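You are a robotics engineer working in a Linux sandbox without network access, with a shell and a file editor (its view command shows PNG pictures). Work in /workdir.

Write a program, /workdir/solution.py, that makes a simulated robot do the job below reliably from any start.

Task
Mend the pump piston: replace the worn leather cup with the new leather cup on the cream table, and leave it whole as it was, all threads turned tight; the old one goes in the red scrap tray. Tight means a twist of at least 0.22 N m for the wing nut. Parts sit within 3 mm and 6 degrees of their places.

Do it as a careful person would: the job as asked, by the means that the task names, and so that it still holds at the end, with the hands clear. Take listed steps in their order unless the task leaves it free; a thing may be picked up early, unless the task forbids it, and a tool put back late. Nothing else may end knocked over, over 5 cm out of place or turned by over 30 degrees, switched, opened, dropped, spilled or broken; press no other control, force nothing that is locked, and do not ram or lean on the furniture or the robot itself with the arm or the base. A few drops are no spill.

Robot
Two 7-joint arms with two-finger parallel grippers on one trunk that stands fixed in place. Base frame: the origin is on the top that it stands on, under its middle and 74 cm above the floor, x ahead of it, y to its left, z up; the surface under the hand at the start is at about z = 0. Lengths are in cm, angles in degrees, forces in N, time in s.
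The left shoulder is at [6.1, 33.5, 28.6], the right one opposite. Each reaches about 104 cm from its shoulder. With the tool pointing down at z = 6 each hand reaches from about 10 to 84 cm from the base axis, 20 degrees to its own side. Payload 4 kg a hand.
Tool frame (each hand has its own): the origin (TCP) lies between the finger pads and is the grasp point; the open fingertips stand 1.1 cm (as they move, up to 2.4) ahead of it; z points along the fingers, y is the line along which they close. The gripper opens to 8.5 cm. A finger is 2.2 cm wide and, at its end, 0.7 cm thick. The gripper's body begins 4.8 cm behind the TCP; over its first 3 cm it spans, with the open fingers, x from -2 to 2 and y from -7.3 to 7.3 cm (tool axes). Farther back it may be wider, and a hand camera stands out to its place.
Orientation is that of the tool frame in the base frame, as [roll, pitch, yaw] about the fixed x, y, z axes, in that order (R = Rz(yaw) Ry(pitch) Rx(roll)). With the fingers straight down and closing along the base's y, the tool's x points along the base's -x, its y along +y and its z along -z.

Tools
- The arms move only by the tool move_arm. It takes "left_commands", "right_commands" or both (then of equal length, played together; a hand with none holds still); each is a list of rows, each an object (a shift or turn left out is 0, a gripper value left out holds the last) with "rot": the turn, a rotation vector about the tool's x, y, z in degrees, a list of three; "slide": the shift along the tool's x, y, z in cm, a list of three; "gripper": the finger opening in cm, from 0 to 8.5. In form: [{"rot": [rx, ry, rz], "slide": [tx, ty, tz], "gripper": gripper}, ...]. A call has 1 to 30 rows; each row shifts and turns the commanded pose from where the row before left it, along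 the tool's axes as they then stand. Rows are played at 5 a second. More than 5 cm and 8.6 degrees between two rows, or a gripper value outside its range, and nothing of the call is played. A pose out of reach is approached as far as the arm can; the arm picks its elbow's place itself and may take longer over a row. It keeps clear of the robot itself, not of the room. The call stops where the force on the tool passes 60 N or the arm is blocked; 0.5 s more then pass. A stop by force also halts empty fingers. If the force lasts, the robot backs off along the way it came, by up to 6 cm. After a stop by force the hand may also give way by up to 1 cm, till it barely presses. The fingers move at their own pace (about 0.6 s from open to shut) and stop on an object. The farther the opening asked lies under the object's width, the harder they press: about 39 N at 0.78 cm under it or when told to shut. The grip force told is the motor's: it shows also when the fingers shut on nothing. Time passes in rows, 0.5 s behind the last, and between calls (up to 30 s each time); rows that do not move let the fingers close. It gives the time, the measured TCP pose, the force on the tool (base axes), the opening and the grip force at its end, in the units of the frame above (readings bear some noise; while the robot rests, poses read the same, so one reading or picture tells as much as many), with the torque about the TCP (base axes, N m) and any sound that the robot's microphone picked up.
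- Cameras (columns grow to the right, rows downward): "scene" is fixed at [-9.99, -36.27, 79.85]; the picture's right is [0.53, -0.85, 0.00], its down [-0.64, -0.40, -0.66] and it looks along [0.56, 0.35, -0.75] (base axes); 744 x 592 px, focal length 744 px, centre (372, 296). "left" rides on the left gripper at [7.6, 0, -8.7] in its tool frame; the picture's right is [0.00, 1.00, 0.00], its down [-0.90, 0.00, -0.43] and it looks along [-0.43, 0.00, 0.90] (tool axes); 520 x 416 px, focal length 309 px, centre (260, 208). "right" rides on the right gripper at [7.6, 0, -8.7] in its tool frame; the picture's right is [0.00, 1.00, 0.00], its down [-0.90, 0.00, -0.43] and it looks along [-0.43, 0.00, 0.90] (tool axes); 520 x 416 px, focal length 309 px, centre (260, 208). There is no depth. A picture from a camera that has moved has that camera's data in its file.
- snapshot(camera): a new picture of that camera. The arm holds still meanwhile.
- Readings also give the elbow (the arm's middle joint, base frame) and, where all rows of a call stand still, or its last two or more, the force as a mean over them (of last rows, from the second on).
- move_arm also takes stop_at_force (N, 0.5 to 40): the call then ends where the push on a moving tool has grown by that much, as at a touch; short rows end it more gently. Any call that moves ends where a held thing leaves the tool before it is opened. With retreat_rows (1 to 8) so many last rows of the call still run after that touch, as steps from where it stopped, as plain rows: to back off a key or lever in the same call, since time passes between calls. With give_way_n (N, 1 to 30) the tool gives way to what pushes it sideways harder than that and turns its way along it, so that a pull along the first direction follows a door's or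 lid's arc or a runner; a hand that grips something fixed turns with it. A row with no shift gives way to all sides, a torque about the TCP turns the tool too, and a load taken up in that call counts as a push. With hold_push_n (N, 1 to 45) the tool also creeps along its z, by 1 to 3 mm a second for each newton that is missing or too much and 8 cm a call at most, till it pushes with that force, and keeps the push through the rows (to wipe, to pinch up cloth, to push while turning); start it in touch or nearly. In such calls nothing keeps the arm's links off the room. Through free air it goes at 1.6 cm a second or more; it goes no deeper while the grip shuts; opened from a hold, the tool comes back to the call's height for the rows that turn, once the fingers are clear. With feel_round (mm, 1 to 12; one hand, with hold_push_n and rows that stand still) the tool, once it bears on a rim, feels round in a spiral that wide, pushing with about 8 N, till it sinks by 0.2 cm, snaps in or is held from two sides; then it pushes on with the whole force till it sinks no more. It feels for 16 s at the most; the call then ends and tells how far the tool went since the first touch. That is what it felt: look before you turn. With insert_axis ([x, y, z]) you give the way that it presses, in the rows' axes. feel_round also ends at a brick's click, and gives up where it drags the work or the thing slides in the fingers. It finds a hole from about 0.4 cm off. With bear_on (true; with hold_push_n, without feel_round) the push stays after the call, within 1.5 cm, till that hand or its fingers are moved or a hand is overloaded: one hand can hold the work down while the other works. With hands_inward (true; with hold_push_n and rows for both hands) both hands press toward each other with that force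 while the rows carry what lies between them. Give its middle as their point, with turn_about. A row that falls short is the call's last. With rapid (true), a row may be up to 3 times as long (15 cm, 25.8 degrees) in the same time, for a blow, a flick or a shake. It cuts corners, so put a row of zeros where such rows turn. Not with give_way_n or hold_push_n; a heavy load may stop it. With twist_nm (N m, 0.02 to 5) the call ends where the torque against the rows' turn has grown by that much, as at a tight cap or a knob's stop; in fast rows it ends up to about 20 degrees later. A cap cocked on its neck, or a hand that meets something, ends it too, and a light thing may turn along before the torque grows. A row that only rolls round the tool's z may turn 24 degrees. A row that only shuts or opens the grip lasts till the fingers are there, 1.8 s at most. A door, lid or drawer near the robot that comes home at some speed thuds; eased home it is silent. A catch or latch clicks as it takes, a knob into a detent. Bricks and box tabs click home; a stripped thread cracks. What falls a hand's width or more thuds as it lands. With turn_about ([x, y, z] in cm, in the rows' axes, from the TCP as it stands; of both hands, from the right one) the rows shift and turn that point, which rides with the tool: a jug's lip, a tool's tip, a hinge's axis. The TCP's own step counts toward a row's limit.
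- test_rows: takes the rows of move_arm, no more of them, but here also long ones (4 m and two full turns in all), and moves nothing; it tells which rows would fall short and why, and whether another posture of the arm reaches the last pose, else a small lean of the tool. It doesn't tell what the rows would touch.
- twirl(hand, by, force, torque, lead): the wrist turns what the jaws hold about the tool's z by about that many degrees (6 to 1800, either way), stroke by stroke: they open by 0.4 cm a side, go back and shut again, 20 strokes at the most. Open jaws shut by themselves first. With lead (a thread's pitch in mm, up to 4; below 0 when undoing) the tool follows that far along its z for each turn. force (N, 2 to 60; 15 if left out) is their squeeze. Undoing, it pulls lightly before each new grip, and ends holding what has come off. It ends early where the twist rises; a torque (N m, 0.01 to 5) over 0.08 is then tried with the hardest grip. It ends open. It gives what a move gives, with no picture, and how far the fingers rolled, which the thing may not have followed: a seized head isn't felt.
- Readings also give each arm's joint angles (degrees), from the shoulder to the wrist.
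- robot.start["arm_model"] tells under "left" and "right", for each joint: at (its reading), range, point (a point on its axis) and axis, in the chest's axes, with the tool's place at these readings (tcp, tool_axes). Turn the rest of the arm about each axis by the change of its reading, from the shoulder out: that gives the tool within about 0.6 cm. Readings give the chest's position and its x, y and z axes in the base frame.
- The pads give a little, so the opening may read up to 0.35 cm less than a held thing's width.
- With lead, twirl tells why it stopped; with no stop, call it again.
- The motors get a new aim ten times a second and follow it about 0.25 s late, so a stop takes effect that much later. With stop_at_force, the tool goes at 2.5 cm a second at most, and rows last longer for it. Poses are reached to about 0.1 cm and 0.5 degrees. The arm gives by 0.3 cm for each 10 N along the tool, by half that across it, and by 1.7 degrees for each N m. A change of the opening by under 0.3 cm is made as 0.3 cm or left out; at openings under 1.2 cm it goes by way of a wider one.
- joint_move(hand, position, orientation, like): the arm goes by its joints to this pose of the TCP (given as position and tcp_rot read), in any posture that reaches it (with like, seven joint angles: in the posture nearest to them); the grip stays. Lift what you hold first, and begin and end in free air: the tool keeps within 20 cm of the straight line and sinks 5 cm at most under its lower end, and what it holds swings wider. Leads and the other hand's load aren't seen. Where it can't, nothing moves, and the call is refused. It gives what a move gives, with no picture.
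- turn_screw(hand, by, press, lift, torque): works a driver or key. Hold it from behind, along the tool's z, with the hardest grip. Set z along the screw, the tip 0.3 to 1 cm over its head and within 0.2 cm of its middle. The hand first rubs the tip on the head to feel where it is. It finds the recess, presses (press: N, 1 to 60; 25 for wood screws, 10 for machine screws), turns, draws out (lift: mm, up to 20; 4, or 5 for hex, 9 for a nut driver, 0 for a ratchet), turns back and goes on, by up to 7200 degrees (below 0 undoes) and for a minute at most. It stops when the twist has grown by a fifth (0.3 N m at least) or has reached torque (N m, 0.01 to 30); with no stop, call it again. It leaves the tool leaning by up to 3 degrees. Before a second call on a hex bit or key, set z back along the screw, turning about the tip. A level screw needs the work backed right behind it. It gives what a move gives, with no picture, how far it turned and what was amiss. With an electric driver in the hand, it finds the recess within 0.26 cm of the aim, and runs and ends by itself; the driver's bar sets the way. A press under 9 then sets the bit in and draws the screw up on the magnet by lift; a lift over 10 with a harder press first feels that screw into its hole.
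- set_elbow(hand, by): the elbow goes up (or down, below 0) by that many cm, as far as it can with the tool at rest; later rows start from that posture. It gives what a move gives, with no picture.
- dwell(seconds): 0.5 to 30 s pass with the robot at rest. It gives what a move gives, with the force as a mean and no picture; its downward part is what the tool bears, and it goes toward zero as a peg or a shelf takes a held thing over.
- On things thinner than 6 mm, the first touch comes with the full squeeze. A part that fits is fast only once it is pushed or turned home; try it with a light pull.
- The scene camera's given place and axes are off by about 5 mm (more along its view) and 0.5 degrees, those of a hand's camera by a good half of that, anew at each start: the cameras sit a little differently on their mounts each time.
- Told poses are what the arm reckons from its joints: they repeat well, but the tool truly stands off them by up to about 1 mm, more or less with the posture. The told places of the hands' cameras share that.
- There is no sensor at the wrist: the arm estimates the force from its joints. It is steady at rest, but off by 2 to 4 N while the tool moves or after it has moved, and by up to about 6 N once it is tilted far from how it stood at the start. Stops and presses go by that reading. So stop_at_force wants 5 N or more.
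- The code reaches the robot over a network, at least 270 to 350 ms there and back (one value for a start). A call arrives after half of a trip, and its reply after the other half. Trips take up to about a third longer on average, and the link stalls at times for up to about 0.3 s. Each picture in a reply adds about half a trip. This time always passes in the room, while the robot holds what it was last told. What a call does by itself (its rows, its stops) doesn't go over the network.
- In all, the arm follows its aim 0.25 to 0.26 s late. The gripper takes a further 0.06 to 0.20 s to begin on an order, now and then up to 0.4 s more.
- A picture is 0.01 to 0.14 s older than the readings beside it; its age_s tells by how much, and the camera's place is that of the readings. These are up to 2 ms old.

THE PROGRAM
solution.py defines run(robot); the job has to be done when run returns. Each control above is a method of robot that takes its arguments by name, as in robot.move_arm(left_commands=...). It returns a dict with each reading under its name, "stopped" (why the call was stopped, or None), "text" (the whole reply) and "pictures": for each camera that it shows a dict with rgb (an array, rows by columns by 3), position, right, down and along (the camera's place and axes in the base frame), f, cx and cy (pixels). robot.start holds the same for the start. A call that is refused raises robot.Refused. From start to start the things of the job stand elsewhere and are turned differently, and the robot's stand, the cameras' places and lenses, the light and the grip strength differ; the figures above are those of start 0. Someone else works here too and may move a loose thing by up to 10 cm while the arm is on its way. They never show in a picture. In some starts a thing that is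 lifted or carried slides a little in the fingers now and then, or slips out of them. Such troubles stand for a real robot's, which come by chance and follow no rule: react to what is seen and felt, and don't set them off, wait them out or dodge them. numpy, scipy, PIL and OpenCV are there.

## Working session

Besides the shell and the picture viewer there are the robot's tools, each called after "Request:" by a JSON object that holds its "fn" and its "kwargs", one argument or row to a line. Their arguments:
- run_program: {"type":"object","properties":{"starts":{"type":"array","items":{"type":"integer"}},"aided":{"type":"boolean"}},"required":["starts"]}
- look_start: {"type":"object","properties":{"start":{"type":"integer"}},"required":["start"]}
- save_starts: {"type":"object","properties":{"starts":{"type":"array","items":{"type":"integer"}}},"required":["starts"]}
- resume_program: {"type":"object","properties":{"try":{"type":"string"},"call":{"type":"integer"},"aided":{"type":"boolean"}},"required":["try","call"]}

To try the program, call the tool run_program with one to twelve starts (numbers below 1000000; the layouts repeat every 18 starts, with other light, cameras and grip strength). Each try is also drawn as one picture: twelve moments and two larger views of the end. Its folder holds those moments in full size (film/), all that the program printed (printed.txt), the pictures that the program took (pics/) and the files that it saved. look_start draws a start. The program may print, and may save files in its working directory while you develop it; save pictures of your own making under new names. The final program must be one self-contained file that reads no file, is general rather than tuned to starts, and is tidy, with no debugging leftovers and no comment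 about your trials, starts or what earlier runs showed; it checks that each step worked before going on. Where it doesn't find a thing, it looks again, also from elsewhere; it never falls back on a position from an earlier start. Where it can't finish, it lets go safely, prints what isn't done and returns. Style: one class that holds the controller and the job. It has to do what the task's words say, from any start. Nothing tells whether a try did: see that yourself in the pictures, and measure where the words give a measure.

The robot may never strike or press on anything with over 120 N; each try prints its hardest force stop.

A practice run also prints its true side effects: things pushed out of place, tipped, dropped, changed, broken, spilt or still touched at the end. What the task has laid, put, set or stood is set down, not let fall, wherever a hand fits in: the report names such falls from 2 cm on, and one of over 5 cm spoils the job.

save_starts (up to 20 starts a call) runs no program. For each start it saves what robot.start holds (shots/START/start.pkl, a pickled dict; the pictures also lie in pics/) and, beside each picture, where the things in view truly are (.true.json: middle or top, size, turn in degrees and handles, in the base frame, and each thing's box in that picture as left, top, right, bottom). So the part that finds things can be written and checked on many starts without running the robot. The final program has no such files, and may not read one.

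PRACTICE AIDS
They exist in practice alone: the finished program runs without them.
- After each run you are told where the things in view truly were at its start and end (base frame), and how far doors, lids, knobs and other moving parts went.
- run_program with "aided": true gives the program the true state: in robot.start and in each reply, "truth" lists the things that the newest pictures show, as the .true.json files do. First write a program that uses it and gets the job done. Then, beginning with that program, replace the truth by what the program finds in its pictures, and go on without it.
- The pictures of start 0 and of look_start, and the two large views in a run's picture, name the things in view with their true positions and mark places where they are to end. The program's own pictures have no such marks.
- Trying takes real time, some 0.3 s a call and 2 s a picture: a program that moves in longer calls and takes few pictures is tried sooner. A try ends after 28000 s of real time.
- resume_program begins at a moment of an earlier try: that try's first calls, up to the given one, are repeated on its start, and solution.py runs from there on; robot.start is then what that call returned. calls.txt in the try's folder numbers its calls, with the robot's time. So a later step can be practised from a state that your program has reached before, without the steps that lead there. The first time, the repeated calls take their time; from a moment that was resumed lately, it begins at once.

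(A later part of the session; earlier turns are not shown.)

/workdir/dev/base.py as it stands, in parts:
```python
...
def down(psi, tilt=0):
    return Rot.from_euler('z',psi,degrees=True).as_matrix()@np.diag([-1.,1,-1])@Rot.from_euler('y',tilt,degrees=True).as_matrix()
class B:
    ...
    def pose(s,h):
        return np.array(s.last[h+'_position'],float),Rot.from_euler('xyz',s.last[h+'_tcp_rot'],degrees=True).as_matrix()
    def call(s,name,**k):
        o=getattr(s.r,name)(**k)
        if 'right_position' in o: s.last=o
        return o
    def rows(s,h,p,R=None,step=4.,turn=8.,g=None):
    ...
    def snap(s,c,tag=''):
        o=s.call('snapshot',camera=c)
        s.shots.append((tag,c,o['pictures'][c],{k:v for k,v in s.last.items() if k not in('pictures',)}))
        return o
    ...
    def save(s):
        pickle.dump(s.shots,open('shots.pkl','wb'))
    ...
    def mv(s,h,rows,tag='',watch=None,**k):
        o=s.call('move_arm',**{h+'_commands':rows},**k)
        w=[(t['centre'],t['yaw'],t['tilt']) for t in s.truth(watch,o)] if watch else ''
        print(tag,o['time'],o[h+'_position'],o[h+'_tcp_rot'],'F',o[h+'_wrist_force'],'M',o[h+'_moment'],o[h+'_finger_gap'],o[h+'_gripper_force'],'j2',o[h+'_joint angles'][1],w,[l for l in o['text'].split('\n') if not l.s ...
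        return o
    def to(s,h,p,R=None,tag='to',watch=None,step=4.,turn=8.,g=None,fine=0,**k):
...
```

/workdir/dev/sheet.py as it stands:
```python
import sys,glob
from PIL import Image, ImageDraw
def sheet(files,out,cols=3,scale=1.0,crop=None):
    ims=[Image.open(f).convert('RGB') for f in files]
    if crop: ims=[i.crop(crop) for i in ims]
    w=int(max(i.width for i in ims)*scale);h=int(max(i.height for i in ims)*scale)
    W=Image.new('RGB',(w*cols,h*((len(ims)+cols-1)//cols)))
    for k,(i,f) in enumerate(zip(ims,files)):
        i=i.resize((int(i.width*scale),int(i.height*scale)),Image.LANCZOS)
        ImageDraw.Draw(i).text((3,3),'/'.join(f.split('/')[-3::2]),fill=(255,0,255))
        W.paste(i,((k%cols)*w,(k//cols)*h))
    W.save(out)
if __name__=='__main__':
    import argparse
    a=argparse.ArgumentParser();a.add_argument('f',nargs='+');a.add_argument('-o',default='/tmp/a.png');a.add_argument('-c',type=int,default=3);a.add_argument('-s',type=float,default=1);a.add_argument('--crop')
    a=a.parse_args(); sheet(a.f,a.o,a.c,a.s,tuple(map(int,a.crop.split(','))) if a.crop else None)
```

Request:
{"fn": "run_program", "kwargs": {
  "starts": [0],
  "aided": true
}}

```text
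start 0: the program ran to its end; ended at 135 s after 48 calls; force stops 0; side effects: yd pump nut is still touched; picture: runs/007_start0/film.png
truly, at the start (base frame, cm): leather cup middle [35.0, -6.5, 5.0], turned 0.0 degrees; piston spacer middle [35.0, -6.5, 5.7], turned 0.0 degrees; leather cup middle [12.2, -1.9, 0.8], turned -97.0 degrees; brass follower middle [35.0, -6.5, 8.4], turned 0.0 degrees; wing nut middle [35.0, -6.5, 10.6], turned 0.0 degrees; worn leather cup middle [35.0, -6.5, 7.6], turned 0.0 degrees; pump scrap top [62.0, -1.5, 0.4], turned 0.0 degrees; leaflet middle [46.0, 28.8, 13.3], turned -10.0 degrees; red scrap tray middle [62.0, -1.5, 1.2], turned 0.0 degrees
truly, at the end (base frame, cm): leather cup middle [35.0, -6.5, 5.0], turned 0.0 degrees; piston spacer middle [35.0, -6.5, 5.7], turned 0.0 degrees; leather cup middle [12.2, -1.9, 0.8], turned -97.0 degrees; brass follower middle [35.0, -6.5, 8.4], turned 0.0 degrees; wing nut middle [35.0, -6.4, 15.8], turned -180.0 degrees; worn leather cup middle [35.0, -6.5, 7.6], turned 0.0 degrees; pump scrap top [62.0, -1.5, 0.4], turned 0.0 degrees; red scrap tray middle [62.0, -1.5, 1.2], turned 0.0 degrees; leaflet middle [46.0, 28.8, 13.3], turned -10.0 degrees
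, 0)] 
back 87.0 [34.99, -6.4, 12.96] [-179.8, -0.1, 0.1] F [0.2, -0.2, 0.7] M [0.12, 0.05, 0.08] 6.55 0.0 j2 26.2 [([35.0, -6.5, 11.3], -179.0, 0)] 
to 88.1 [35.02, -6.56, 12.79] [-179.8, -0.1, 0.1] F [0.1, 0.9, -0.1] M [-0.03, 0.22, 0.07] 6.55 0.0 j2 26.3  
stroke7 93.0 [34.94, -6.61, 12.86] [-180.0, 0.0, -179.6] F [-2.1, -2.2, -2.5] M [0.28, 0.2, -0.03] 2.08 38.3 j2 43.0 [([35.0, -6.5, 11.3], 1.0, 0)] 
pull 94.4 [34.94, -6.61, 12.86] [-180.0, 0.0, -179.6] F [-1.8, -2.0, -4.7] M [0.34, 0.2, 0.02] 2.08 39.3 j2 43.0 [([35.0, -6.5, 11.3], 1.0, 0)] 
back 99.1 [35.01, -6.56, 12.87] [179.8, 0.1, -0.3] F [0.1, -1.1, -0.2] M [0.2, 0.02, 0.06] 6.51 0.1 j2 26.5 [([35.0, -6.5, 11.3], 1.0, 0)] 
to 100.2 [34.97, -6.48, 13.0] [-179.9, -0.4, 0.4] F [0.1, -1.2, 0.6] M [0.25, 0.14, 0.02] 6.51 0.0 j2 26.1  
stroke8 104.7 [35.0, -6.61, 13.08] [179.9, 0.3, -179.9] F [0.2, -3.0, 0.7] M [0.2, 0.22, -0.01] 2.08 39.1 j2 42.5 [([35.0, -6.5, 11.4], -180.0, 0)] 
pull 106.0 [35.0, -6.61, 13.08] [179.9, 0.2, -179.8] F [1.0, -3.0, -3.6] M [0.25, 0.18, 0.01] 2.08 38.2 j2 43.0 [([35.0, -6.5, 11.4], -180.0, 0)] 
back 110.6 [35.01, -6.51, 13.16] [-179.9, -0.1, 0.0] F [0.1, 0.5, -0.3] M [-0.07, 0.08, 0.03] 6.51 0.0 j2 26.0 [([35.0, -6.5, 11.4], -180.0, 0)] 
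to 111.7 [35.03, -6.5, 12.88] [-179.9, -0.1, 0.3] F [-0.3, 1.0, 0.4] M [-0.15, 0.11, 0.1] 6.51 0.1 j2 26.4  
stroke9 116.3 [34.94, -6.59, 12.99] [-179.8, 0.0, -179.3] F [-1.5, -4.1, -0.5] M [0.16, 0.03, 0.0] 2.08 38.5 j2 43.2 [([35.0, -6.5, 11.5], 1.0, 0)] 
pull 117.6 [34.94, -6.59, 12.99] [-179.9, 0.0, -179.3] F [-0.6, -2.8, -5.7] M [0.2, 0.01, 0.01] 2.08 38.9 j2 43.2 [([35.0, -6.5, 11.5], 1.0, 0)] 
back 122.4 [35.0, -6.49, 13.09] [179.7, 0.0, -0.1] F [0.5, 0.1, -0.5] M [0.09, 0.22, 0.04] 6.51 0.1 j2 26.2 [([35.0, -6.5, 11.5], 0.0, 0)] 
to 123.4 [34.99, -6.47, 13.1] [-179.6, -0.2, 0.2] F [-0.4, 0.8, 1.0] M [-0.01, -0.02, 0.01] 6.51 0.2 j2 25.9  
stroke10 128.1 [34.97, -6.56, 13.17] [-180.0, 0.0, -179.6] F [-1.4, -4.1, 0.3] M [-0.04, -0.08, 0.0] 2.08 38.6 j2 42.9 [([35.0, -6.5, 11.6], -180.0, 0)] 
pull 130.1 [35.09, -6.53, 13.4] [179.7, 0.2, -179.7] F [-0.9, -0.4, 0.1] M [0.24, -0.12, 0.0] 2.08 38.9 j2 42.6 [([35.1, -6.4, 11.8], -180.0, 0)] 
free
lift 132.6 [34.98, -6.5, 14.4] [179.8, 0.2, -179.7] F [1.5, -0.6, -1.1] M [0.29, 0.3, -0.13] 2.08 39.1 j2 41.8 [([35.0, -6.4, 12.8], -180.0, 0)] 
lift 134.4 [34.98, -6.56, 17.35] [179.7, 0.2, -179.8] F [-0.5, 0.5, -1.2] M [-0.05, 0.0, 0.04] 2.08 38.9 j2 39.4 [([35.0, -6.4, 15.8], -180.0, 0)]
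```

```bash
cd /workdir; cat runs/007_start0/printed.txt | sed 's/STOP None//' | grep -v '^to\|^back' | head -42;  python3 dev/sheet.py $(ls runs/007_start0/pics/*right.png | tail -n +2| head -4) -c 3 -s 1.2
```

```text
go [43.72 24.55 43.07] | t 1.7 p [43.69, 24.58, 43.02] r [-179.9, 0.1, 180.0] F [-0.3, 0.4, -1.1] M [-0.03, -0.02, -0.07] gap 8.53 gf 0.1 j [-3.6, 11.2, -20.9, 72.1, 4.0, 97.2, 163.5] 
stroke0 15.1 [34.91, -6.59, 12.33] [179.8, 0.0, -179.6] F [-2.4, -0.2, -1.9] M [0.15, 0.14, 0.0] 2.08 39.0 j2 46.1 [([35.0, -6.5, 10.7], 180.0, 0)] 
stroke1 25.6 [34.98, -6.58, 12.42] [-179.8, 0.2, -179.8] F [-1.0, 0.6, -3.6] M [-0.04, -0.11, 0.05] 2.08 38.6 j2 43.8 [([35.0, -6.5, 10.8], 0.0, 0)] 
stroke2 36.0 [35.03, -6.57, 12.45] [-179.8, -0.1, -180.0] F [1.4, -2.7, -2.4] M [0.09, 0.11, 0.01] 2.08 39.4 j2 43.8 [([35.0, -6.5, 10.9], -180.0, 0)] 
stroke3 46.5 [34.91, -6.59, 12.57] [-179.9, -0.2, -179.3] F [-2.0, -1.0, -2.9] M [-0.12, 0.23, 0.11] 2.08 38.7 j2 43.7 [([35.0, -6.5, 11.0], 1.0, 0)] 
stroke4 57.5 [34.98, -6.6, 12.68] [-180.0, 0.1, -179.5] F [-1.9, -2.9, 0.4] M [-0.03, -0.03, 0.04] 2.08 38.7 j2 43.2 [([35.0, -6.5, 11.1], -179.0, 0)] 
pull 58.7 [34.98, -6.6, 12.68] [-180.0, 0.1, -179.5] F [-0.9, -2.2, -4.0] M [-0.03, -0.06, 0.09] 2.08 39.0 j2 43.2 [([35.0, -6.5, 11.1], -179.0, 0)] 
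stroke5 69.2 [35.0, -6.58, 12.67] [-179.8, 0.2, -179.7] F [-1.0, -3.7, -1.5] M [0.15, 0.02, -0.03] 2.08 39.5 j2 43.2 [([35.0, -6.5, 11.2], 1.0, 0)] 
pull 70.5 [35.0, -6.58, 12.67] [-179.9, 0.3, -179.7] F [1.8, -1.7, -5.1] M [0.15, 0.06, 0.0] 2.08 38.5 j2 43.1 [([35.0, -6.5, 11.2], 1.0, 0)] 
stroke6 81.0 [34.9, -6.6, 12.88] [-179.9, 0.1, -179.7] F [-1.7, -6.3, 1.5] M [0.19, 0.22, 0.04] 2.08 38.7 j2 43.2 [([35.0, -6.5, 11.3], -179.0, 0)] 
pull 82.3 [34.9, -6.61, 12.88] [180.0, 0.1, -179.6] F [-0.9, -5.3, -3.9] M [0.33, 0.17, 0.06] 2.08 38.9 j2 43.2 [([35.0, -6.5, 11.3], -179.0, 0)] 
stroke7 93.0 [34.94, -6.61, 12.86] [-180.0, 0.0, -179.6] F [-2.1, -2.2, -2.5] M [0.28, 0.2, -0.03] 2.08 38.3 j2 43.0 [([35.0, -6.5, 11.3], 1.0, 0)] 
pull 94.4 [34.94, -6.61, 12.86] [-180.0, 0.0, -179.6] F [-1.8, -2.0, -4.7] M [0.34, 0.2, 0.02] 2.08 39.3 j2 43.0 [([35.0, -6.5, 11.3], 1.0, 0)] 
stroke8 104.7 [35.0, -6.61, 13.08] [179.9, 0.3, -179.9] F [0.2, -3.0, 0.7] M [0.2, 0.22, -0.01] 2.08 39.1 j2 42.5 [([35.0, -6.5, 11.4], -180.0, 0)] 
pull 106.0 [35.0, -6.61, 13.08] [179.9, 0.2, -179.8] F [1.0, -3.0, -3.6] M [0.25, 0.18, 0.01] 2.08 38.2 j2 43.0 [([35.0, -6.5, 11.4], -180.0, 0)] 
stroke9 116.3 [34.94, -6.59, 12.99] [-179.8, 0.0, -179.3] F [-1.5, -4.1, -0.5] M [0.16, 0.03, 0.0] 2.08 38.5 j2 43.2 [([35.0, -6.5, 11.5], 1.0, 0)] 
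pull 117.6 [34.94, -6.59, 12.99] [-179.9, 0.0, -179.3] F [-0.6, -2.8, -5.7] M [0.2, 0.01, 0.01] 2.08 38.9 j2 43.2 [([35.0, -6.5, 11.5], 1.0, 0)] 
stroke10 128.1 [34.97, -6.56, 13.17] [-180.0, 0.0, -179.6] F [-1.4, -4.1, 0.3] M [-0.04, -0.08, 0.0] 2.08 38.6 j2 42.9 [([35.0, -6.5, 11.6], -180.0, 0)] 
pull 130.1 [35.09, -6.53, 13.4] [179.7, 0.2, -179.7] F [-0.9, -0.4, 0.1] M [0.24, -0.12, 0.0] 2.08 38.9 j2 42.6 [([35.1, -6.4, 11.8], -180.0, 0)] 
free
lift 132.6 [34.98, -6.5, 14.4] [179.8, 0.2, -179.7] F [1.5, -0.6, -1.1] M [0.29, 0.3, -0.13] 2.08 39.1 j2 41.8 [([35.0, -6.4, 12.8], -180.0, 0)] 
lift 134.4 [34.98, -6.56, 17.35] [179.7, 0.2, -179.8] F [-0.5, 0.5, -1.2] M [-0.05, 0.0, 0.04] 2.08 38.9 j2 39.4 [([35.0, -6.4, 15.8], -180.0, 0)] 
```

View /tmp/a.png

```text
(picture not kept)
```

```bash
cd /workdir; ls . dev runs; tail -5 runs/007_start0/calls.txt; cat dev/base.py
```

```text
.:
dev
pics
runs
shots
solution.py
start0

dev:
base.py
sheet.py

runs:
002_start0
003_start0
004_start0
005_start0
006_start0
007_start0
44 130.4 s snapshot
45 132.6 s move_arm
46 133.1 s snapshot
47 134.4 s move_arm
48 134.7 s snapshot
import numpy as np, pickle, time
from scipy.spatial.transform import Rotation as Rot
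def down(psi, tilt=0):
    return Rot.from_euler('z',psi,degrees=True).as_matrix()@np.diag([-1.,1,-1])@Rot.from_euler('y',tilt,degrees=True).as_matrix()
class B:
    def __init__(s,robot):
        s.r=robot; s.last=robot.start; s.n=0; s.shots=[]
    def pose(s,h):
        return np.array(s.last[h+'_position'],float),Rot.from_euler('xyz',s.last[h+'_tcp_rot'],degrees=True).as_matrix()
    def call(s,name,**k):
        o=getattr(s.r,name)(**k)
        if 'right_position' in o: s.last=o
        return o
    def rows(s,h,p,R=None,step=4.,turn=8.,g=None):
        p0,R0=s.pose(h)
        R=R0 if R is None else R
        rv=Rot.from_matrix(R0.T@R).as_rotvec(degrees=True); d=np.array(p)-p0
        n=int(max(1,np.ceil(np.linalg.norm(d)/step),np.ceil(np.linalg.norm(rv)/turn)))
        out=[]
        for i in range(n):
            Ri=R0@Rot.from_rotvec(rv*i/n,degrees=True).as_matrix()
            row={'rot':(rv/n).tolist(),'slide':(Ri.T@d/n).tolist()}
            if g is not None: row['gripper']=g
            out.append(row)
        return out
    def go(s,h,p,R=None,step=4.,turn=8.,g=None,**k):
        rows=s.rows(h,p,R,step,turn,g)
        for i in range(0,len(rows),30):
            o=s.call('move_arm',**{h+'_commands':rows[i:i+30]},**k)
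            if o['stopped']: break
        s.say(h,o,'go '+str(np.round(p,2)))
        return o
    def say(s,h,o,tag=''):
        print(tag,'| t',o.get('time'),'p',o[h+'_position'],'r',o[h+'_tcp_rot'],'F',o[h+'_wrist_force'],'M',o[h+'_moment'],'gap',o[h+'_finger_gap'],'gf',o[h+'_gripper_force'],'j',o[h+'_joint angles'],'STOP',o['stopped'])
        extra=[l for l in o['text'].split('\n') if not l.startswith(('left_','right_','time','chest')) and 'joints allow' not in l]
        if extra: print('    ',extra)
    def snap(s,c,tag=''):
        o=s.call('snapshot',camera=c)
        s.shots.append((tag,c,o['pictures'][c],{k:v for k,v in s.last.items() if k not in('pictures',)}))
        return o
    def truth(s,name,o=None):
        t=(o or s.last)['truth']
        t=t['things'] if isinstance(t,dict) and 'things' in t else t
        return [x for x in t if x['name']==name]
    def save(s):
        pickle.dump(s.shots,open('shots.pkl','wb'))
    def tr(s,name,o=None,zmax=99,zmin=-1):
        t=[x for x in s.truth(name,o) if zmin<x['centre'][2]<zmax]
        return t[0] if t else None
    def mv(s,h,rows,tag='',watch=None,**k):
        o=s.call('move_arm',**{h+'_commands':rows},**k)
        w=[(t['centre'],t['yaw'],t['tilt']) for t in s.truth(watch,o)] if watch else ''
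        print(tag,o['time'],o[h+'_position'],o[h+'_tcp_rot'],'F',o[h+'_wrist_force'],'M',o[h+'_moment'],o[h+'_finger_gap'],o[h+'_gripper_force'],'j2',o[h+'_joint angles'][1],w,[l for l in o['text'].split('\n') if not l.startswith(('left','right','time','chest'))] or '')
        return o
    def to(s,h,p,R=None,tag='to',watch=None,step=4.,turn=8.,g=None,fine=0,**k):
        rows=s.rows(h,p,R,step,turn,g)
        for i in range(0,len(rows),30):
            o=s.mv(h,rows[i:i+30],tag,watch,**k)
            if o['stopped']: return o
        for i in range(fine):
            if np.linalg.norm(s.pose(h)[0]-p)<0.04: break
            o=s.mv(h,s.rows(h,p,R),tag+' fine',watch)
        return o
```

```bash
cd /workdir; cat dev/base.py > solution.py; cat >> solution.py <<'E'
def run(robot):
    b=B(robot); h='right'; N='wing nut'; F='brass follower'; W='worn leather cup'; C='leather cup'
    b.last=b.call('dwell',seconds=0.5)
    c=np.array([35,-6.58,0])
    def touch(p,watch,f=6):
        return b.to(h,p,tag='touch',watch=watch,step=0.1,stop_at_force=f)
    n=np.array([35,-22,0.])
    b.to(h,c+[0,-5,17.4],down(0))
    b.to(h,n+[0,0,17.4],down(0))
    b.to(h,n+[0,0,3.2],down(0),watch=N); b.snap(h,'nut held low')
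    touch(n+[0,0,2.0],N)
    b.mv(h,[{'gripper':4}],'open',N)
    b.to(h,n+[0,0,10],down(0),watch=N,g=6); b.snap(h,'nut on table')
    b.to(h,c+[0,0,16],down(0),g=4); b.snap(h,'follower on rod')
    b.to(h,c+[0,0,10.95],down(0),fine=1)
    b.mv(h,[{'gripper':0}],'grip',F); b.snap(h,'follower gripped')
    b.to(h,c+[0,0,16],tag='lift',watch=F,step=0.5,stop_at_force=20); b.snap(h,'follower held')
    f=np.array([45,-22,0.])
    b.to(h,f+[0,0,16],down(0))
    b.to(h,f+[0,0,4.3],down(0),watch=F)
    touch(f+[0,0,3.0],F)
    b.mv(h,[{'gripper':4}],'open',F)
    b.to(h,f+[0,0,10],down(0),watch=F,g=6); b.snap(h,'follower on table')
    b.to(h,c+[0,0,16],down(0),g=7.5); b.snap(h,'worn on rod')
    b.to(h,c+[0,0,8.9],down(0),fine=1)
    for g in (5.8,5.4,5.1,4.8): b.mv(h,[{'gripper':g}],'grip',W)
    b.snap(h,'worn gripped')
    b.to(h,c+[0,0,14.5],tag='lift',watch=W,step=0.5,stop_at_force=20); b.snap(h,'worn held')
    t=np.array([62,-1.5,0])
    b.to(h,t+[0,0,14.5],down(-90))
    b.to(h,t+[0,0,3.2],down(-90),watch=W); b.snap(h,'worn in tray')
    touch(t+[0,0,2.0],W)
    b.mv(h,[{'gripper':6.6}],'open',W)
    b.to(h,t+[0,0,14],down(-90),watch=W); b.snap(h,'tray')
    b.to(h,c+[0,0,16],down(-90),g=8.5); b.snap(h,'bare rod')
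    b.to(h,c+[0,0,16],down(-180)); b.snap(h,'bare rod')
    k=np.array([12.2,-1.9,0])
    for psi in (-180,-135,-90,0):
        for z in (14,2.2):
            p0,R0=b.pose(h)
            o=robot.test_rows(right_commands=b.rows(h,k+[0,0,z],down(psi+0.01),step=1000,turn=1000))
            print(psi,z,{a:v for a,v in o.items() if a not in('truth',)})
    b.snap('scene')
    b.save()
E
```

```text
(no output)
```

Request:
{"fn": "resume_program", "kwargs": {
  "try": "007_start0",
  "call": 48,
  "aided": true
}}

```text
start 0: the program ran to its end; ended at 204 s after 54 calls; force stops 0; side effects: none; picture: runs/008_start0/film.png
truly, at the start (base frame, cm): leather cup middle [35.0, -6.5, 5.0], turned 0.0 degrees; piston spacer middle [35.0, -6.5, 5.7], turned 0.0 degrees; leather cup middle [12.2, -1.9, 0.8], turned -97.0 degrees; brass follower middle [35.0, -6.5, 8.4], turned 0.0 degrees; wing nut middle [35.0, -6.5, 10.6], turned 0.0 degrees; worn leather cup middle [35.0, -6.5, 7.6], turned 0.0 degrees; pump scrap top [62.0, -1.5, 0.4], turned 0.0 degrees; leaflet middle [46.0, 28.8, 13.3], turned -10.0 degrees; red scrap tray middle [62.0, -1.5, 1.2], turned 0.0 degrees
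truly, at the end (base frame, cm): leather cup middle [35.0, -6.5, 5.0], turned 0.0 degrees; piston spacer middle [35.0, -6.5, 5.7], turned 0.0 degrees; leather cup middle [12.2, -1.9, 0.8], turned -97.0 degrees; brass follower middle [45.1, -21.9, 1.2], turned 0.0 degrees; wing nut middle [35.1, -22.0, 1.1], turned -180.0 degrees; worn leather cup middle [62.0, -1.4, 1.2], turned -90.0 degrees; pump scrap top [62.0, -1.5, 0.4], turned 0.0 degrees; red scrap tray middle [62.0, -1.5, 1.2], turned 0.0 degrees; leaflet middle [46.0, 28.8, 13.3], turned -10.0 degrees
5.0, -6.5, 7.6], 0.0, 0)] 
grip 175.2 [35.06, -6.61, 8.95] [-179.9, 0.1, -179.8] F [-1.2, -0.8, 1.5] M [0.14, -0.16, 0.07] 5.48 1.6 j2 46.6 [([35.0, -6.5, 7.6], 0.0, 0)] 
grip 176.6 [35.06, -6.61, 8.99] [-179.9, 0.1, -179.8] F [-1.3, -0.8, 2.2] M [0.15, -0.17, 0.07] 5.31 6.7 j2 46.5 [([35.0, -6.5, 7.6], 0.0, 0)] 
grip 177.8 [35.06, -6.61, 9.02] [-179.9, 0.1, -179.8] F [-1.4, -1.0, 3.7] M [0.14, -0.15, 0.08] 5.21 12.8 j2 46.5 [([35.0, -6.5, 7.6], 0.0, 0)] 
lift 181.5 [35.1, -6.6, 14.42] [-179.9, 0.1, -179.8] F [-0.7, -0.6, -1.8] M [0.14, 0.06, -0.09] 5.17 13.0 j2 41.9 [([35.1, -6.5, 13.0], 0.0, 0)] 
to 185.3 [62.0, -1.46, 14.46] [179.9, -0.3, 90.0] F [-0.6, 0.2, 0.5] M [-0.01, -0.04, 0.07] 5.17 12.8 j2 58.5  
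to 186.8 [61.94, -1.62, 3.27] [-179.9, 0.0, 90.1] F [0.4, -0.2, 0.8] M [-0.01, 0.18, 0.06] 5.17 13.3 j2 65.9 [([62.0, -1.5, 1.8], -90.0, 0)] 
touch 190.3 [61.96, -1.54, 2.62] [-180.0, 0.4, 90.0] F [0.4, -0.9, 1.8] M [0.23, 0.04, 0.21] 5.17 12.9 j2 66.3 [([62.0, -1.4, 1.2], -90.0, 0)] ["stopped in row 10 (right hand): the force on the tool changed by as much as was asked; the commanded pose now lies on the row's line, as far along as the tool got"]
open 191.6 [61.96, -1.54, 2.61] [-180.0, 0.4, 90.0] F [0.1, -0.9, 1.1] M [0.21, 0.01, 0.2] 6.55 0.0 j2 66.3 [([62.0, -1.4, 1.2], -90.0, 0)] 
to 193.1 [61.99, -1.52, 14.07] [-179.7, 0.0, 90.0] F [0.4, 0.0, -0.8] M [0.08, 0.09, 0.06] 6.55 0.1 j2 59.0 [([62.0, -1.4, 1.2], -90.0, 0)] 
to 196.1 [34.99, -6.55, 15.94] [179.9, -0.1, 89.8] F [0.0, -0.5, 0.1] M [0.21, 0.0, -0.02] 8.53 0.0 j2 29.2  
to 200.0 [34.97, -6.52, 15.96] [-179.9, 0.2, 0.3] F [-0.2, 0.1, 0.2] M [0.07, -0.04, 0.13] 8.53 0.1 j2 23.8  
-180 14 {'stopped': None, 'text': 'every row is in reach', 'every row is in reach': '', 'pictures': {}}
-180 2.2 {'stopped': None, 'text': 'every row is in reach', 'every row is in reach': '', 'pictures': {}}
-135 14 {'stopped': None, 'text': 'every row is in reach', 'every row is in reach': '', 'pictures': {}}
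-135 2.2 {'stopped': None, 'text': 'every row is in reach', 'every row is in reach': '', 'pictures': {}}
-90 14 {'stopped': None, 'text': 'every row is in reach', 'every row is in reach': '', 'pictures': {}}
-90 2.2 {'stopped': None, 'text': 'every row is in reach', 'every row is in reach': '', 'pictures': {}}
0 14 {'stopped': None, 'text': 'every row is in reach', 'every row is in reach': '', 'pictures': {}}
0 2.2 {'stopped': None, 'text': 'every row is in reach', 'every row is in reach': '', 'pictures': {}}
```

```bash
cd /workdir; head -24 runs/008_start0/printed.txt | cut -c1-230;  python3 dev/sheet.py $(ls runs/008_start0/pics/*right.png | tail -13) -c 4 -s 1
```

```text
to 137.7 [35.02, -11.53, 17.44] [-180.0, -0.2, 180.0] F [-0.7, -0.2, 0.1] M [0.02, -0.01, 0.01] 2.08 38.9 j2 37.9  
to 139.2 [34.99, -21.99, 17.42] [179.7, -0.1, -179.9] F [0.9, 0.6, -0.4] M [0.0, 0.22, 0.01] 2.08 38.6 j2 36.0  
to 140.9 [35.02, -22.14, 3.16] [-179.8, 0.4, -179.9] F [0.2, 0.3, 0.0] M [0.07, 0.06, 0.11] 2.08 38.5 j2 47.9 [([35.1, -22.1, 1.6], -180.0, 0)] 
touch 144.1 [35.1, -22.02, 2.63] [-179.8, 0.3, -179.9] F [0.0, -0.9, 0.6] M [0.12, 0.16, 0.14] 2.08 38.8 j2 48.6 [([35.1, -22.0, 1.1], -180.0, 0)] ["stopped in row 8 (right hand): the force on the tool changed by as much as was as
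open 145.7 [35.1, -22.02, 2.62] [-179.8, 0.3, -179.9] F [0.1, -1.0, 0.2] M [0.14, 0.14, 0.13] 3.97 0.1 j2 48.6 [([35.1, -22.0, 1.1], -180.0, 0)] 
to 147.0 [35.05, -22.01, 10.06] [180.0, 0.0, 180.0] F [0.2, -0.6, -0.4] M [0.14, 0.01, -0.1] 5.96 0.0 j2 40.9 [([35.1, -22.0, 1.1], -180.0, 0)] 
to 149.4 [34.95, -6.57, 15.95] [-179.8, -0.3, -180.0] F [-0.6, -0.3, 0.3] M [0.16, -0.07, 0.01] 3.97 0.0 j2 41.0  
to 151.6 [35.02, -6.58, 10.91] [179.9, 0.2, -180.0] F [0.6, -1.2, 0.6] M [0.34, 0.06, 0.12] 3.97 0.2 j2 44.6  
to fine 152.7 [35.02, -6.59, 10.94] [179.9, 0.2, -180.0] F [0.3, -1.0, 0.7] M [0.29, 0.02, 0.12] 3.97 0.1 j2 44.5  
grip 154.1 [35.0, -6.6, 11.08] [180.0, -0.1, 180.0] F [-0.4, -1.0, 1.4] M [0.24, 0.04, 0.1] 2.39 38.4 j2 44.7 [([35.0, -6.5, 8.4], 0.0, 0)] 
lift 157.5 [34.97, -6.55, 15.96] [180.0, 0.0, 180.0] F [0.8, -0.5, -2.1] M [0.17, 0.05, -0.16] 2.39 38.2 j2 40.6 [([35.0, -6.5, 13.3], 0.0, 0)] 
to 159.9 [45.04, -22.1, 15.95] [180.0, -0.2, 179.9] F [-0.7, 1.3, -1.2] M [-0.27, 0.01, 0.03] 2.39 39.2 j2 44.6  
to 161.6 [45.04, -21.94, 4.24] [179.9, 0.2, 179.9] F [-0.3, 1.1, -0.1] M [-0.2, 0.0, 0.08] 2.39 39.4 j2 54.2 [([45.1, -21.9, 1.6], 0.0, 0)] 
touch 164.0 [45.11, -21.95, 3.86] [-180.0, 0.2, 179.9] F [0.1, 0.2, 1.2] M [0.06, 0.08, 0.24] 2.39 39.0 j2 54.5 [([45.1, -21.9, 1.2], 0.0, 0)] ["stopped in row 8 (right hand): the force on the tool changed by as much as was asked;
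open 165.3 [45.11, -21.95, 3.86] [179.9, 0.2, 179.9] F [0.3, 0.0, 0.9] M [0.1, 0.09, 0.23] 3.99 0.1 j2 54.5 [([45.1, -21.9, 1.2], 0.0, 0)] 
to 166.6 [44.88, -21.96, 10.08] [179.9, 0.3, 179.9] F [0.2, -0.4, -0.3] M [0.16, 0.11, -0.02] 6.01 0.0 j2 48.6 [([45.1, -21.9, 1.2], 0.0, 0)] 
to 169.3 [34.97, -6.57, 15.93] [-179.7, -0.1, -179.7] F [0.5, -0.7, 0.7] M [0.25, 0.05, 0.09] 7.52 0.1 j2 41.3  
to 171.3 [34.93, -6.6, 8.9] [179.7, -0.2, 179.7] F [-0.3, -0.8, 0.6] M [0.17, 0.05, 0.08] 7.52 0.0 j2 46.6  
to fine 172.4 [35.06, -6.6, 8.93] [-179.9, 0.1, -179.8] F [-1.1, -0.7, 1.0] M [0.12, -0.16, 0.06] 7.52 0.1 j2 46.6  
grip 173.7 [35.07, -6.6, 8.94] [-179.9, 0.1, -179.8] F [-1.0, -0.6, 1.0] M [0.13, -0.14, 0.08] 5.8 0.0 j2 46.6 [([35.0, -6.5, 7.6], 0.0, 0)] 
grip 175.2 [35.06, -6.61, 8.95] [-179.9, 0.1, -179.8] F [-1.2, -0.8, 1.5] M [0.14, -0.16, 0.07] 5.48 1.6 j2 46.6 [([35.0, -6.5, 7.6], 0.0, 0)] 
grip 176.6 [35.06, -6.61, 8.99] [-179.9, 0.1, -179.8] F [-1.3, -0.8, 2.2] M [0.15, -0.17, 0.07] 5.31 6.7 j2 46.5 [([35.0, -6.5, 7.6], 0.0, 0)] 
grip 177.8 [35.06, -6.61, 9.02] [-179.9, 0.1, -179.8] F [-1.4, -1.0, 3.7] M [0.14, -0.15, 0.08] 5.21 12.8 j2 46.5 [([35.0, -6.5, 7.6], 0.0, 0)] 
lift 181.5 [35.1, -6.6, 14.42] [-179.9, 0.1, -179.8] F [-0.7, -0.6, -1.8] M [0.14, 0.06, -0.09] 5.17 13.0 j2 41.9 [([35.1, -6.5, 13.0], 0.0, 0)] 
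```

View /tmp/a.png

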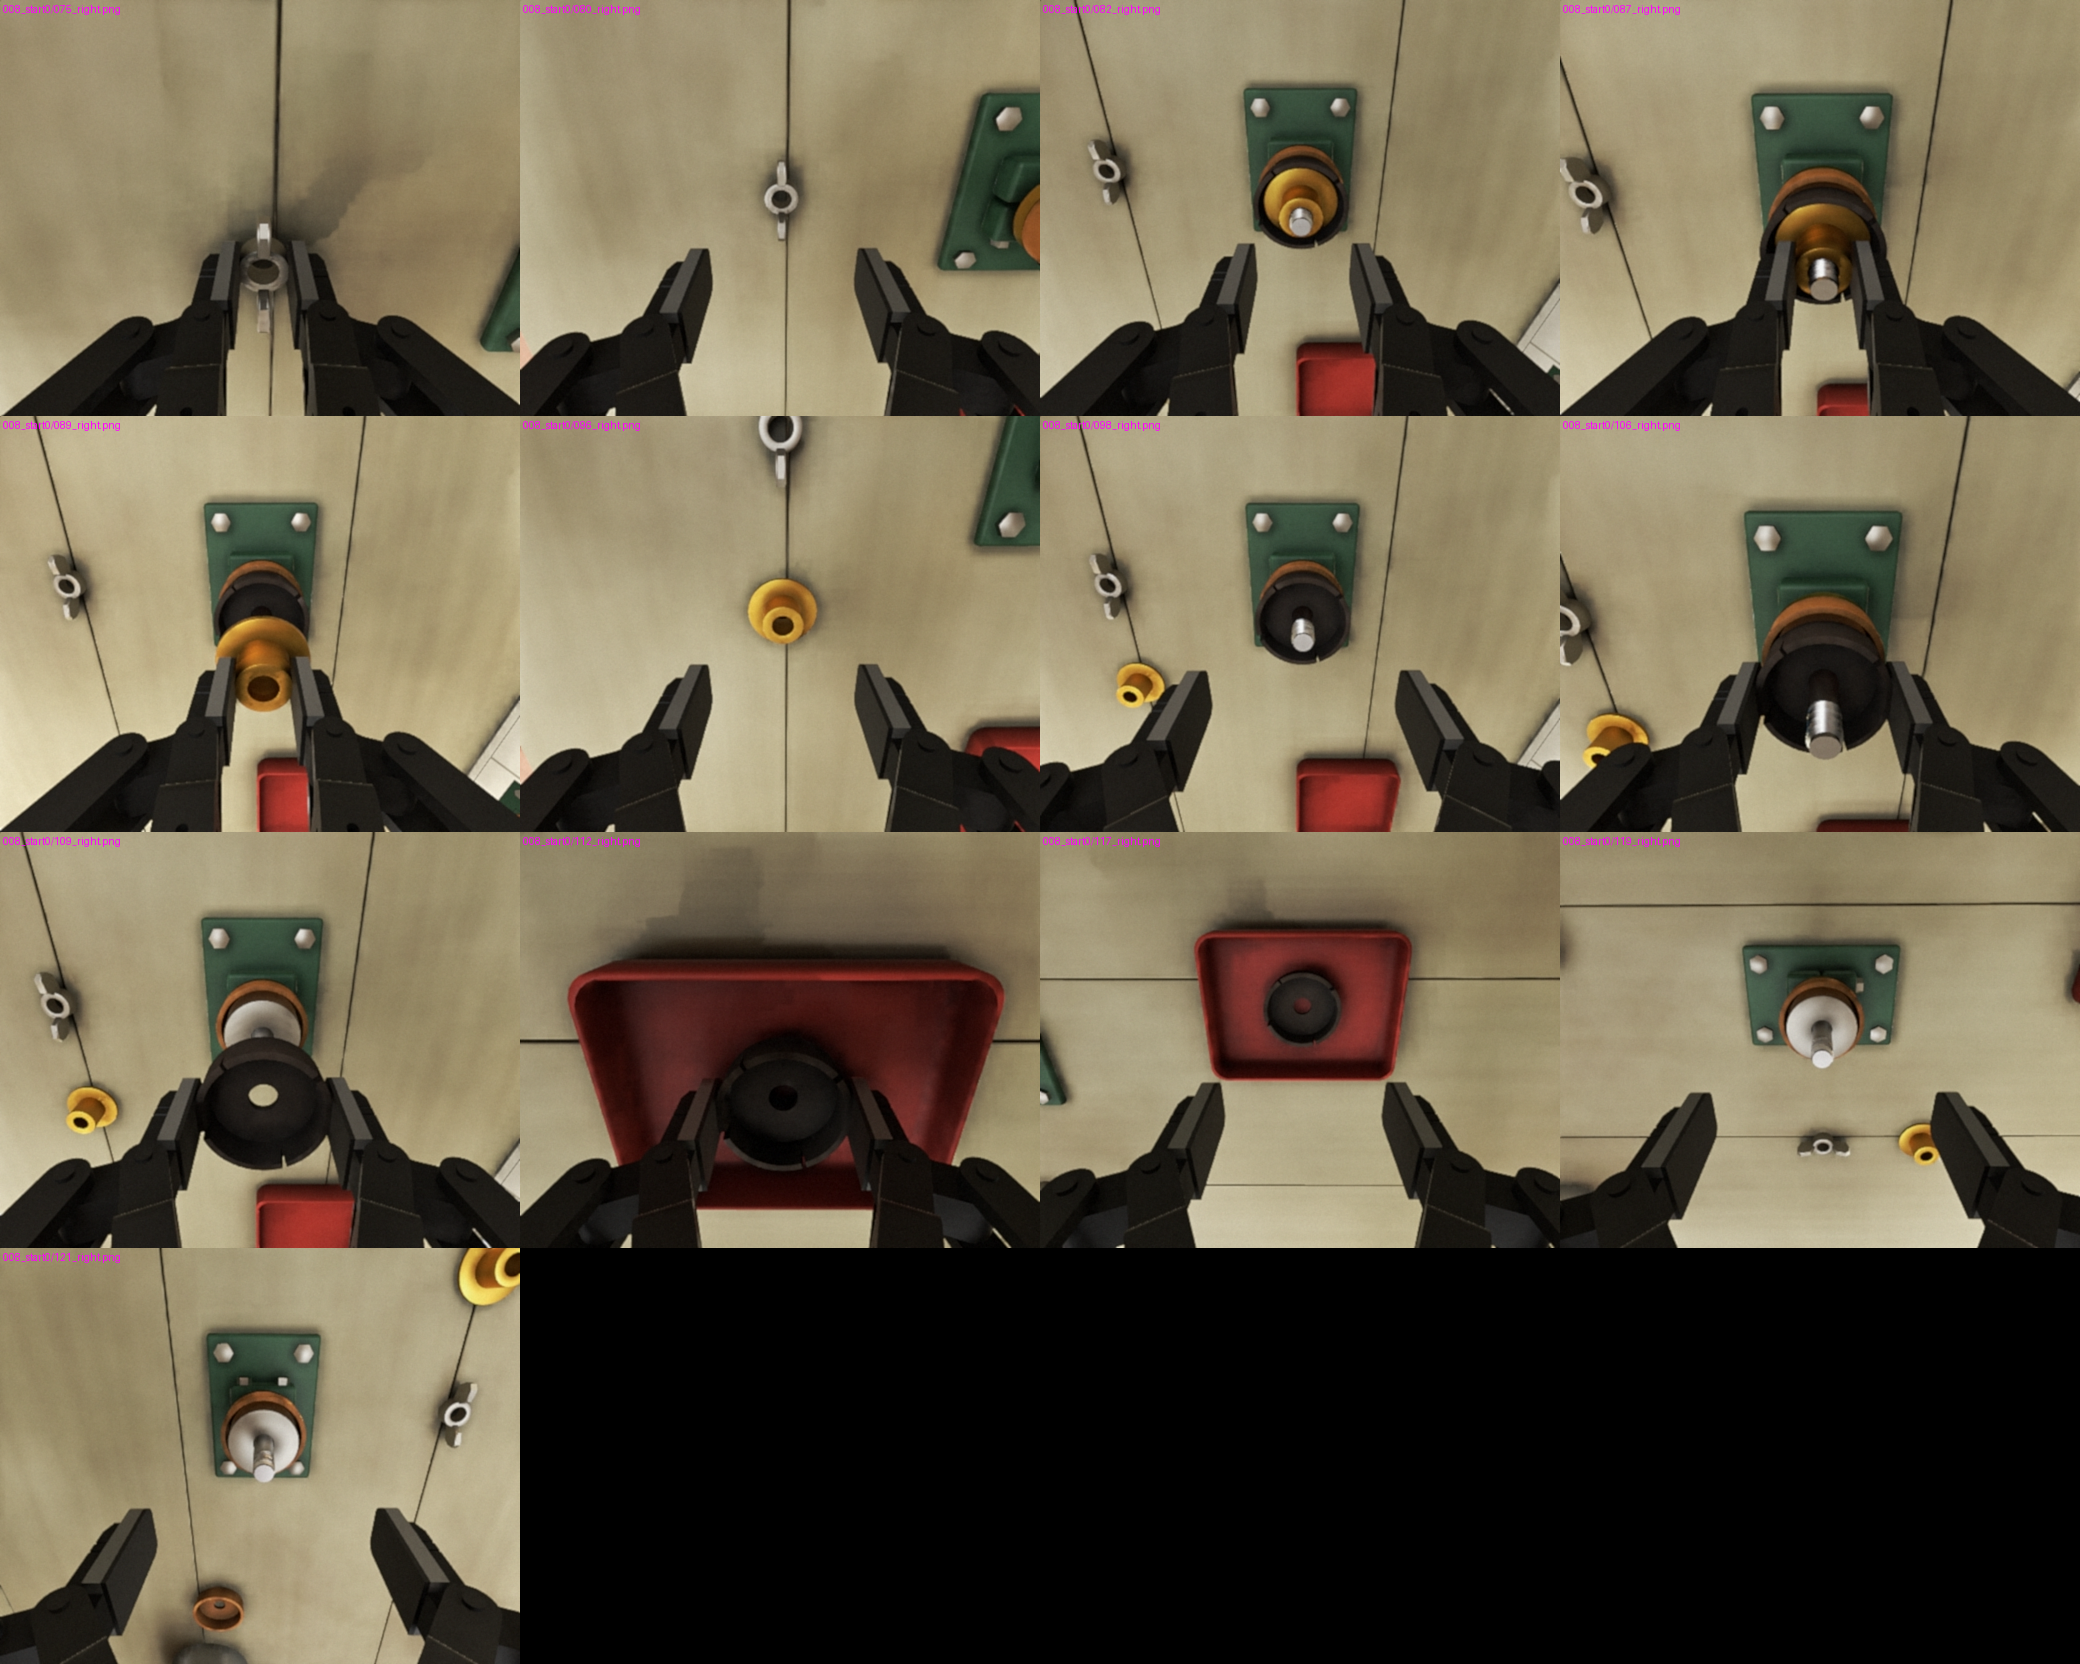

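```bash
cd /workdir; tail -3 runs/008_start0/calls.txt; cat dev/base.py > solution.py; cat >> solution.py <<'E'
def run(robot):
    b=B(robot); h='right'; N='wing nut'; F='brass follower'; W='worn leather cup'; C='leather cup'
    b.last=b.call('dwell',seconds=0.5)
    c=np.array([35,-6.59,0])
    def touch(p,watch,f=6):
        return b.to(h,p,tag='touch',watch=watch,step=0.1,stop_at_force=f)
    k=np.array([12.2,-1.99,0])
    b.to(h,k+[4,0,16],down(-180)); b.snap(h,'new cup')
    b.to(h,k+[0,0,8],down(-180),g=7.5); b.snap(h,'new cup')
    b.to(h,k+[0,0,2.3],down(-180),fine=1,watch=C)
    b.mv(h,[{'gripper':4.8}],'grip',C); b.snap(h,'new gripped')
    b.to(h,k+[0,0,15],down(-180),watch=C); b.snap('scene')
    b.to(h,c+[0,0,15],down(-180),watch=C); b.snap(h,'new held')
    for d in ([0.3,0,0],[0.2,0,0],[0.12,0,0],[0,0.2,0],[0,0.12,0]):
        b.to(h,c+d+[0,0,13.5],down(-180),fine=2)
        print('OFFSET',d); touch(c+d+[0,0,12.2],C)
        b.to(h,b.pose(h)[0]*[1,1,0]+[0,0,13.6],down(-180),step=0.5)
    b.to(h,c+[0.25,0.2,13.3],down(-180),fine=1)
    b.mv(h,[{}]*5,'feel',C,hold_push_n=6,feel_round=5); b.snap(h,'felt')
    p=b.pose(h)[0]
    if p[2]>9.6: b.to(h,[p[0],p[1],9.6],tag='down',watch=C,step=0.3,stop_at_force=8)
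    p=b.pose(h)[0]; touch([p[0],p[1],8.6],C); b.snap(h,'cup seated')
    b.mv(h,[{'gripper':7}],'open',C)
    b.to(h,c+[0,0,16],down(-180),watch=C); b.snap(h,'cup on')
    f=np.array([45.1,-21.99,0.])
    b.to(h,f+[0,0,16],down(-180),g=4); b.snap(h,'follower')
    b.to(h,f+[0,0,3.3],down(-180),fine=1)
    b.mv(h,[{'gripper':0}],'grip',F)
    b.to(h,f+[0,0,16],down(-180),watch=F)
    b.to(h,c+[0,0,16],down(-180),watch=F);b.snap(h,'follower held')
    for d in ([0.2,0,0],[0.12,0,0]):
        b.to(h,c+d+[0,0,14.6],down(-180),fine=2)
        print('OFFSET',d); touch(c+d+[0,0,13.3],F)
        b.to(h,b.pose(h)[0]*[1,1,0]+[0,0,14.6],down(-180),step=0.5)
    b.to(h,c+[-0.25,0.2,14.4],down(-180),fine=1)
    b.mv(h,[{}]*5,'feel',F,hold_push_n=6,feel_round=5); b.snap(h,'felt')
    p=b.pose(h)[0]
    if p[2]>11.1: b.to(h,[p[0],p[1],11.1],tag='down',watch=F,step=0.3,stop_at_force=8)
    p=b.pose(h)[0]; touch([p[0],p[1],10.0],F); b.snap(h,'follower seated')
    b.mv(h,[{'gripper':2.9}],'open',F)
    b.to(h,c+[0,0,16],down(-180),watch=F); b.snap(h,'follower on')
    n=np.array([35.1,-22.08,0.])
    b.to(h,n+[0,0,16],down(-90),g=4); b.snap(h,'nut')
    b.to(h,n+[0,0,8],down(0))
    b.to(h,n+[0,0,2.6],down(0),fine=1)
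    b.mv(h,[{'gripper':0}],'grip',N)
    b.to(h,n+[0,0,15],down(0),watch=N)
    b.to(h,c+[0,0,15],down(0),watch=N);b.snap(h,'nut held')
    for d in ([0.3,0,0],[0.2,0,0],[0.1,0,0],[0,0,0]):
        b.to(h,c+d+[0,0,13.8],down(0),fine=2)
        print('OFFSET',d); touch(c+d+[0,0,12.6],N)
        b.to(h,b.pose(h)[0]*[1,1,0]+[0,0,13.8],down(0),step=0.3,watch=N,stop_at_force=8)
    b.save()
E
```

```text
100 203.1 s test_rows
101 203.5 s test_rows
102 203.8 s snapshot
```

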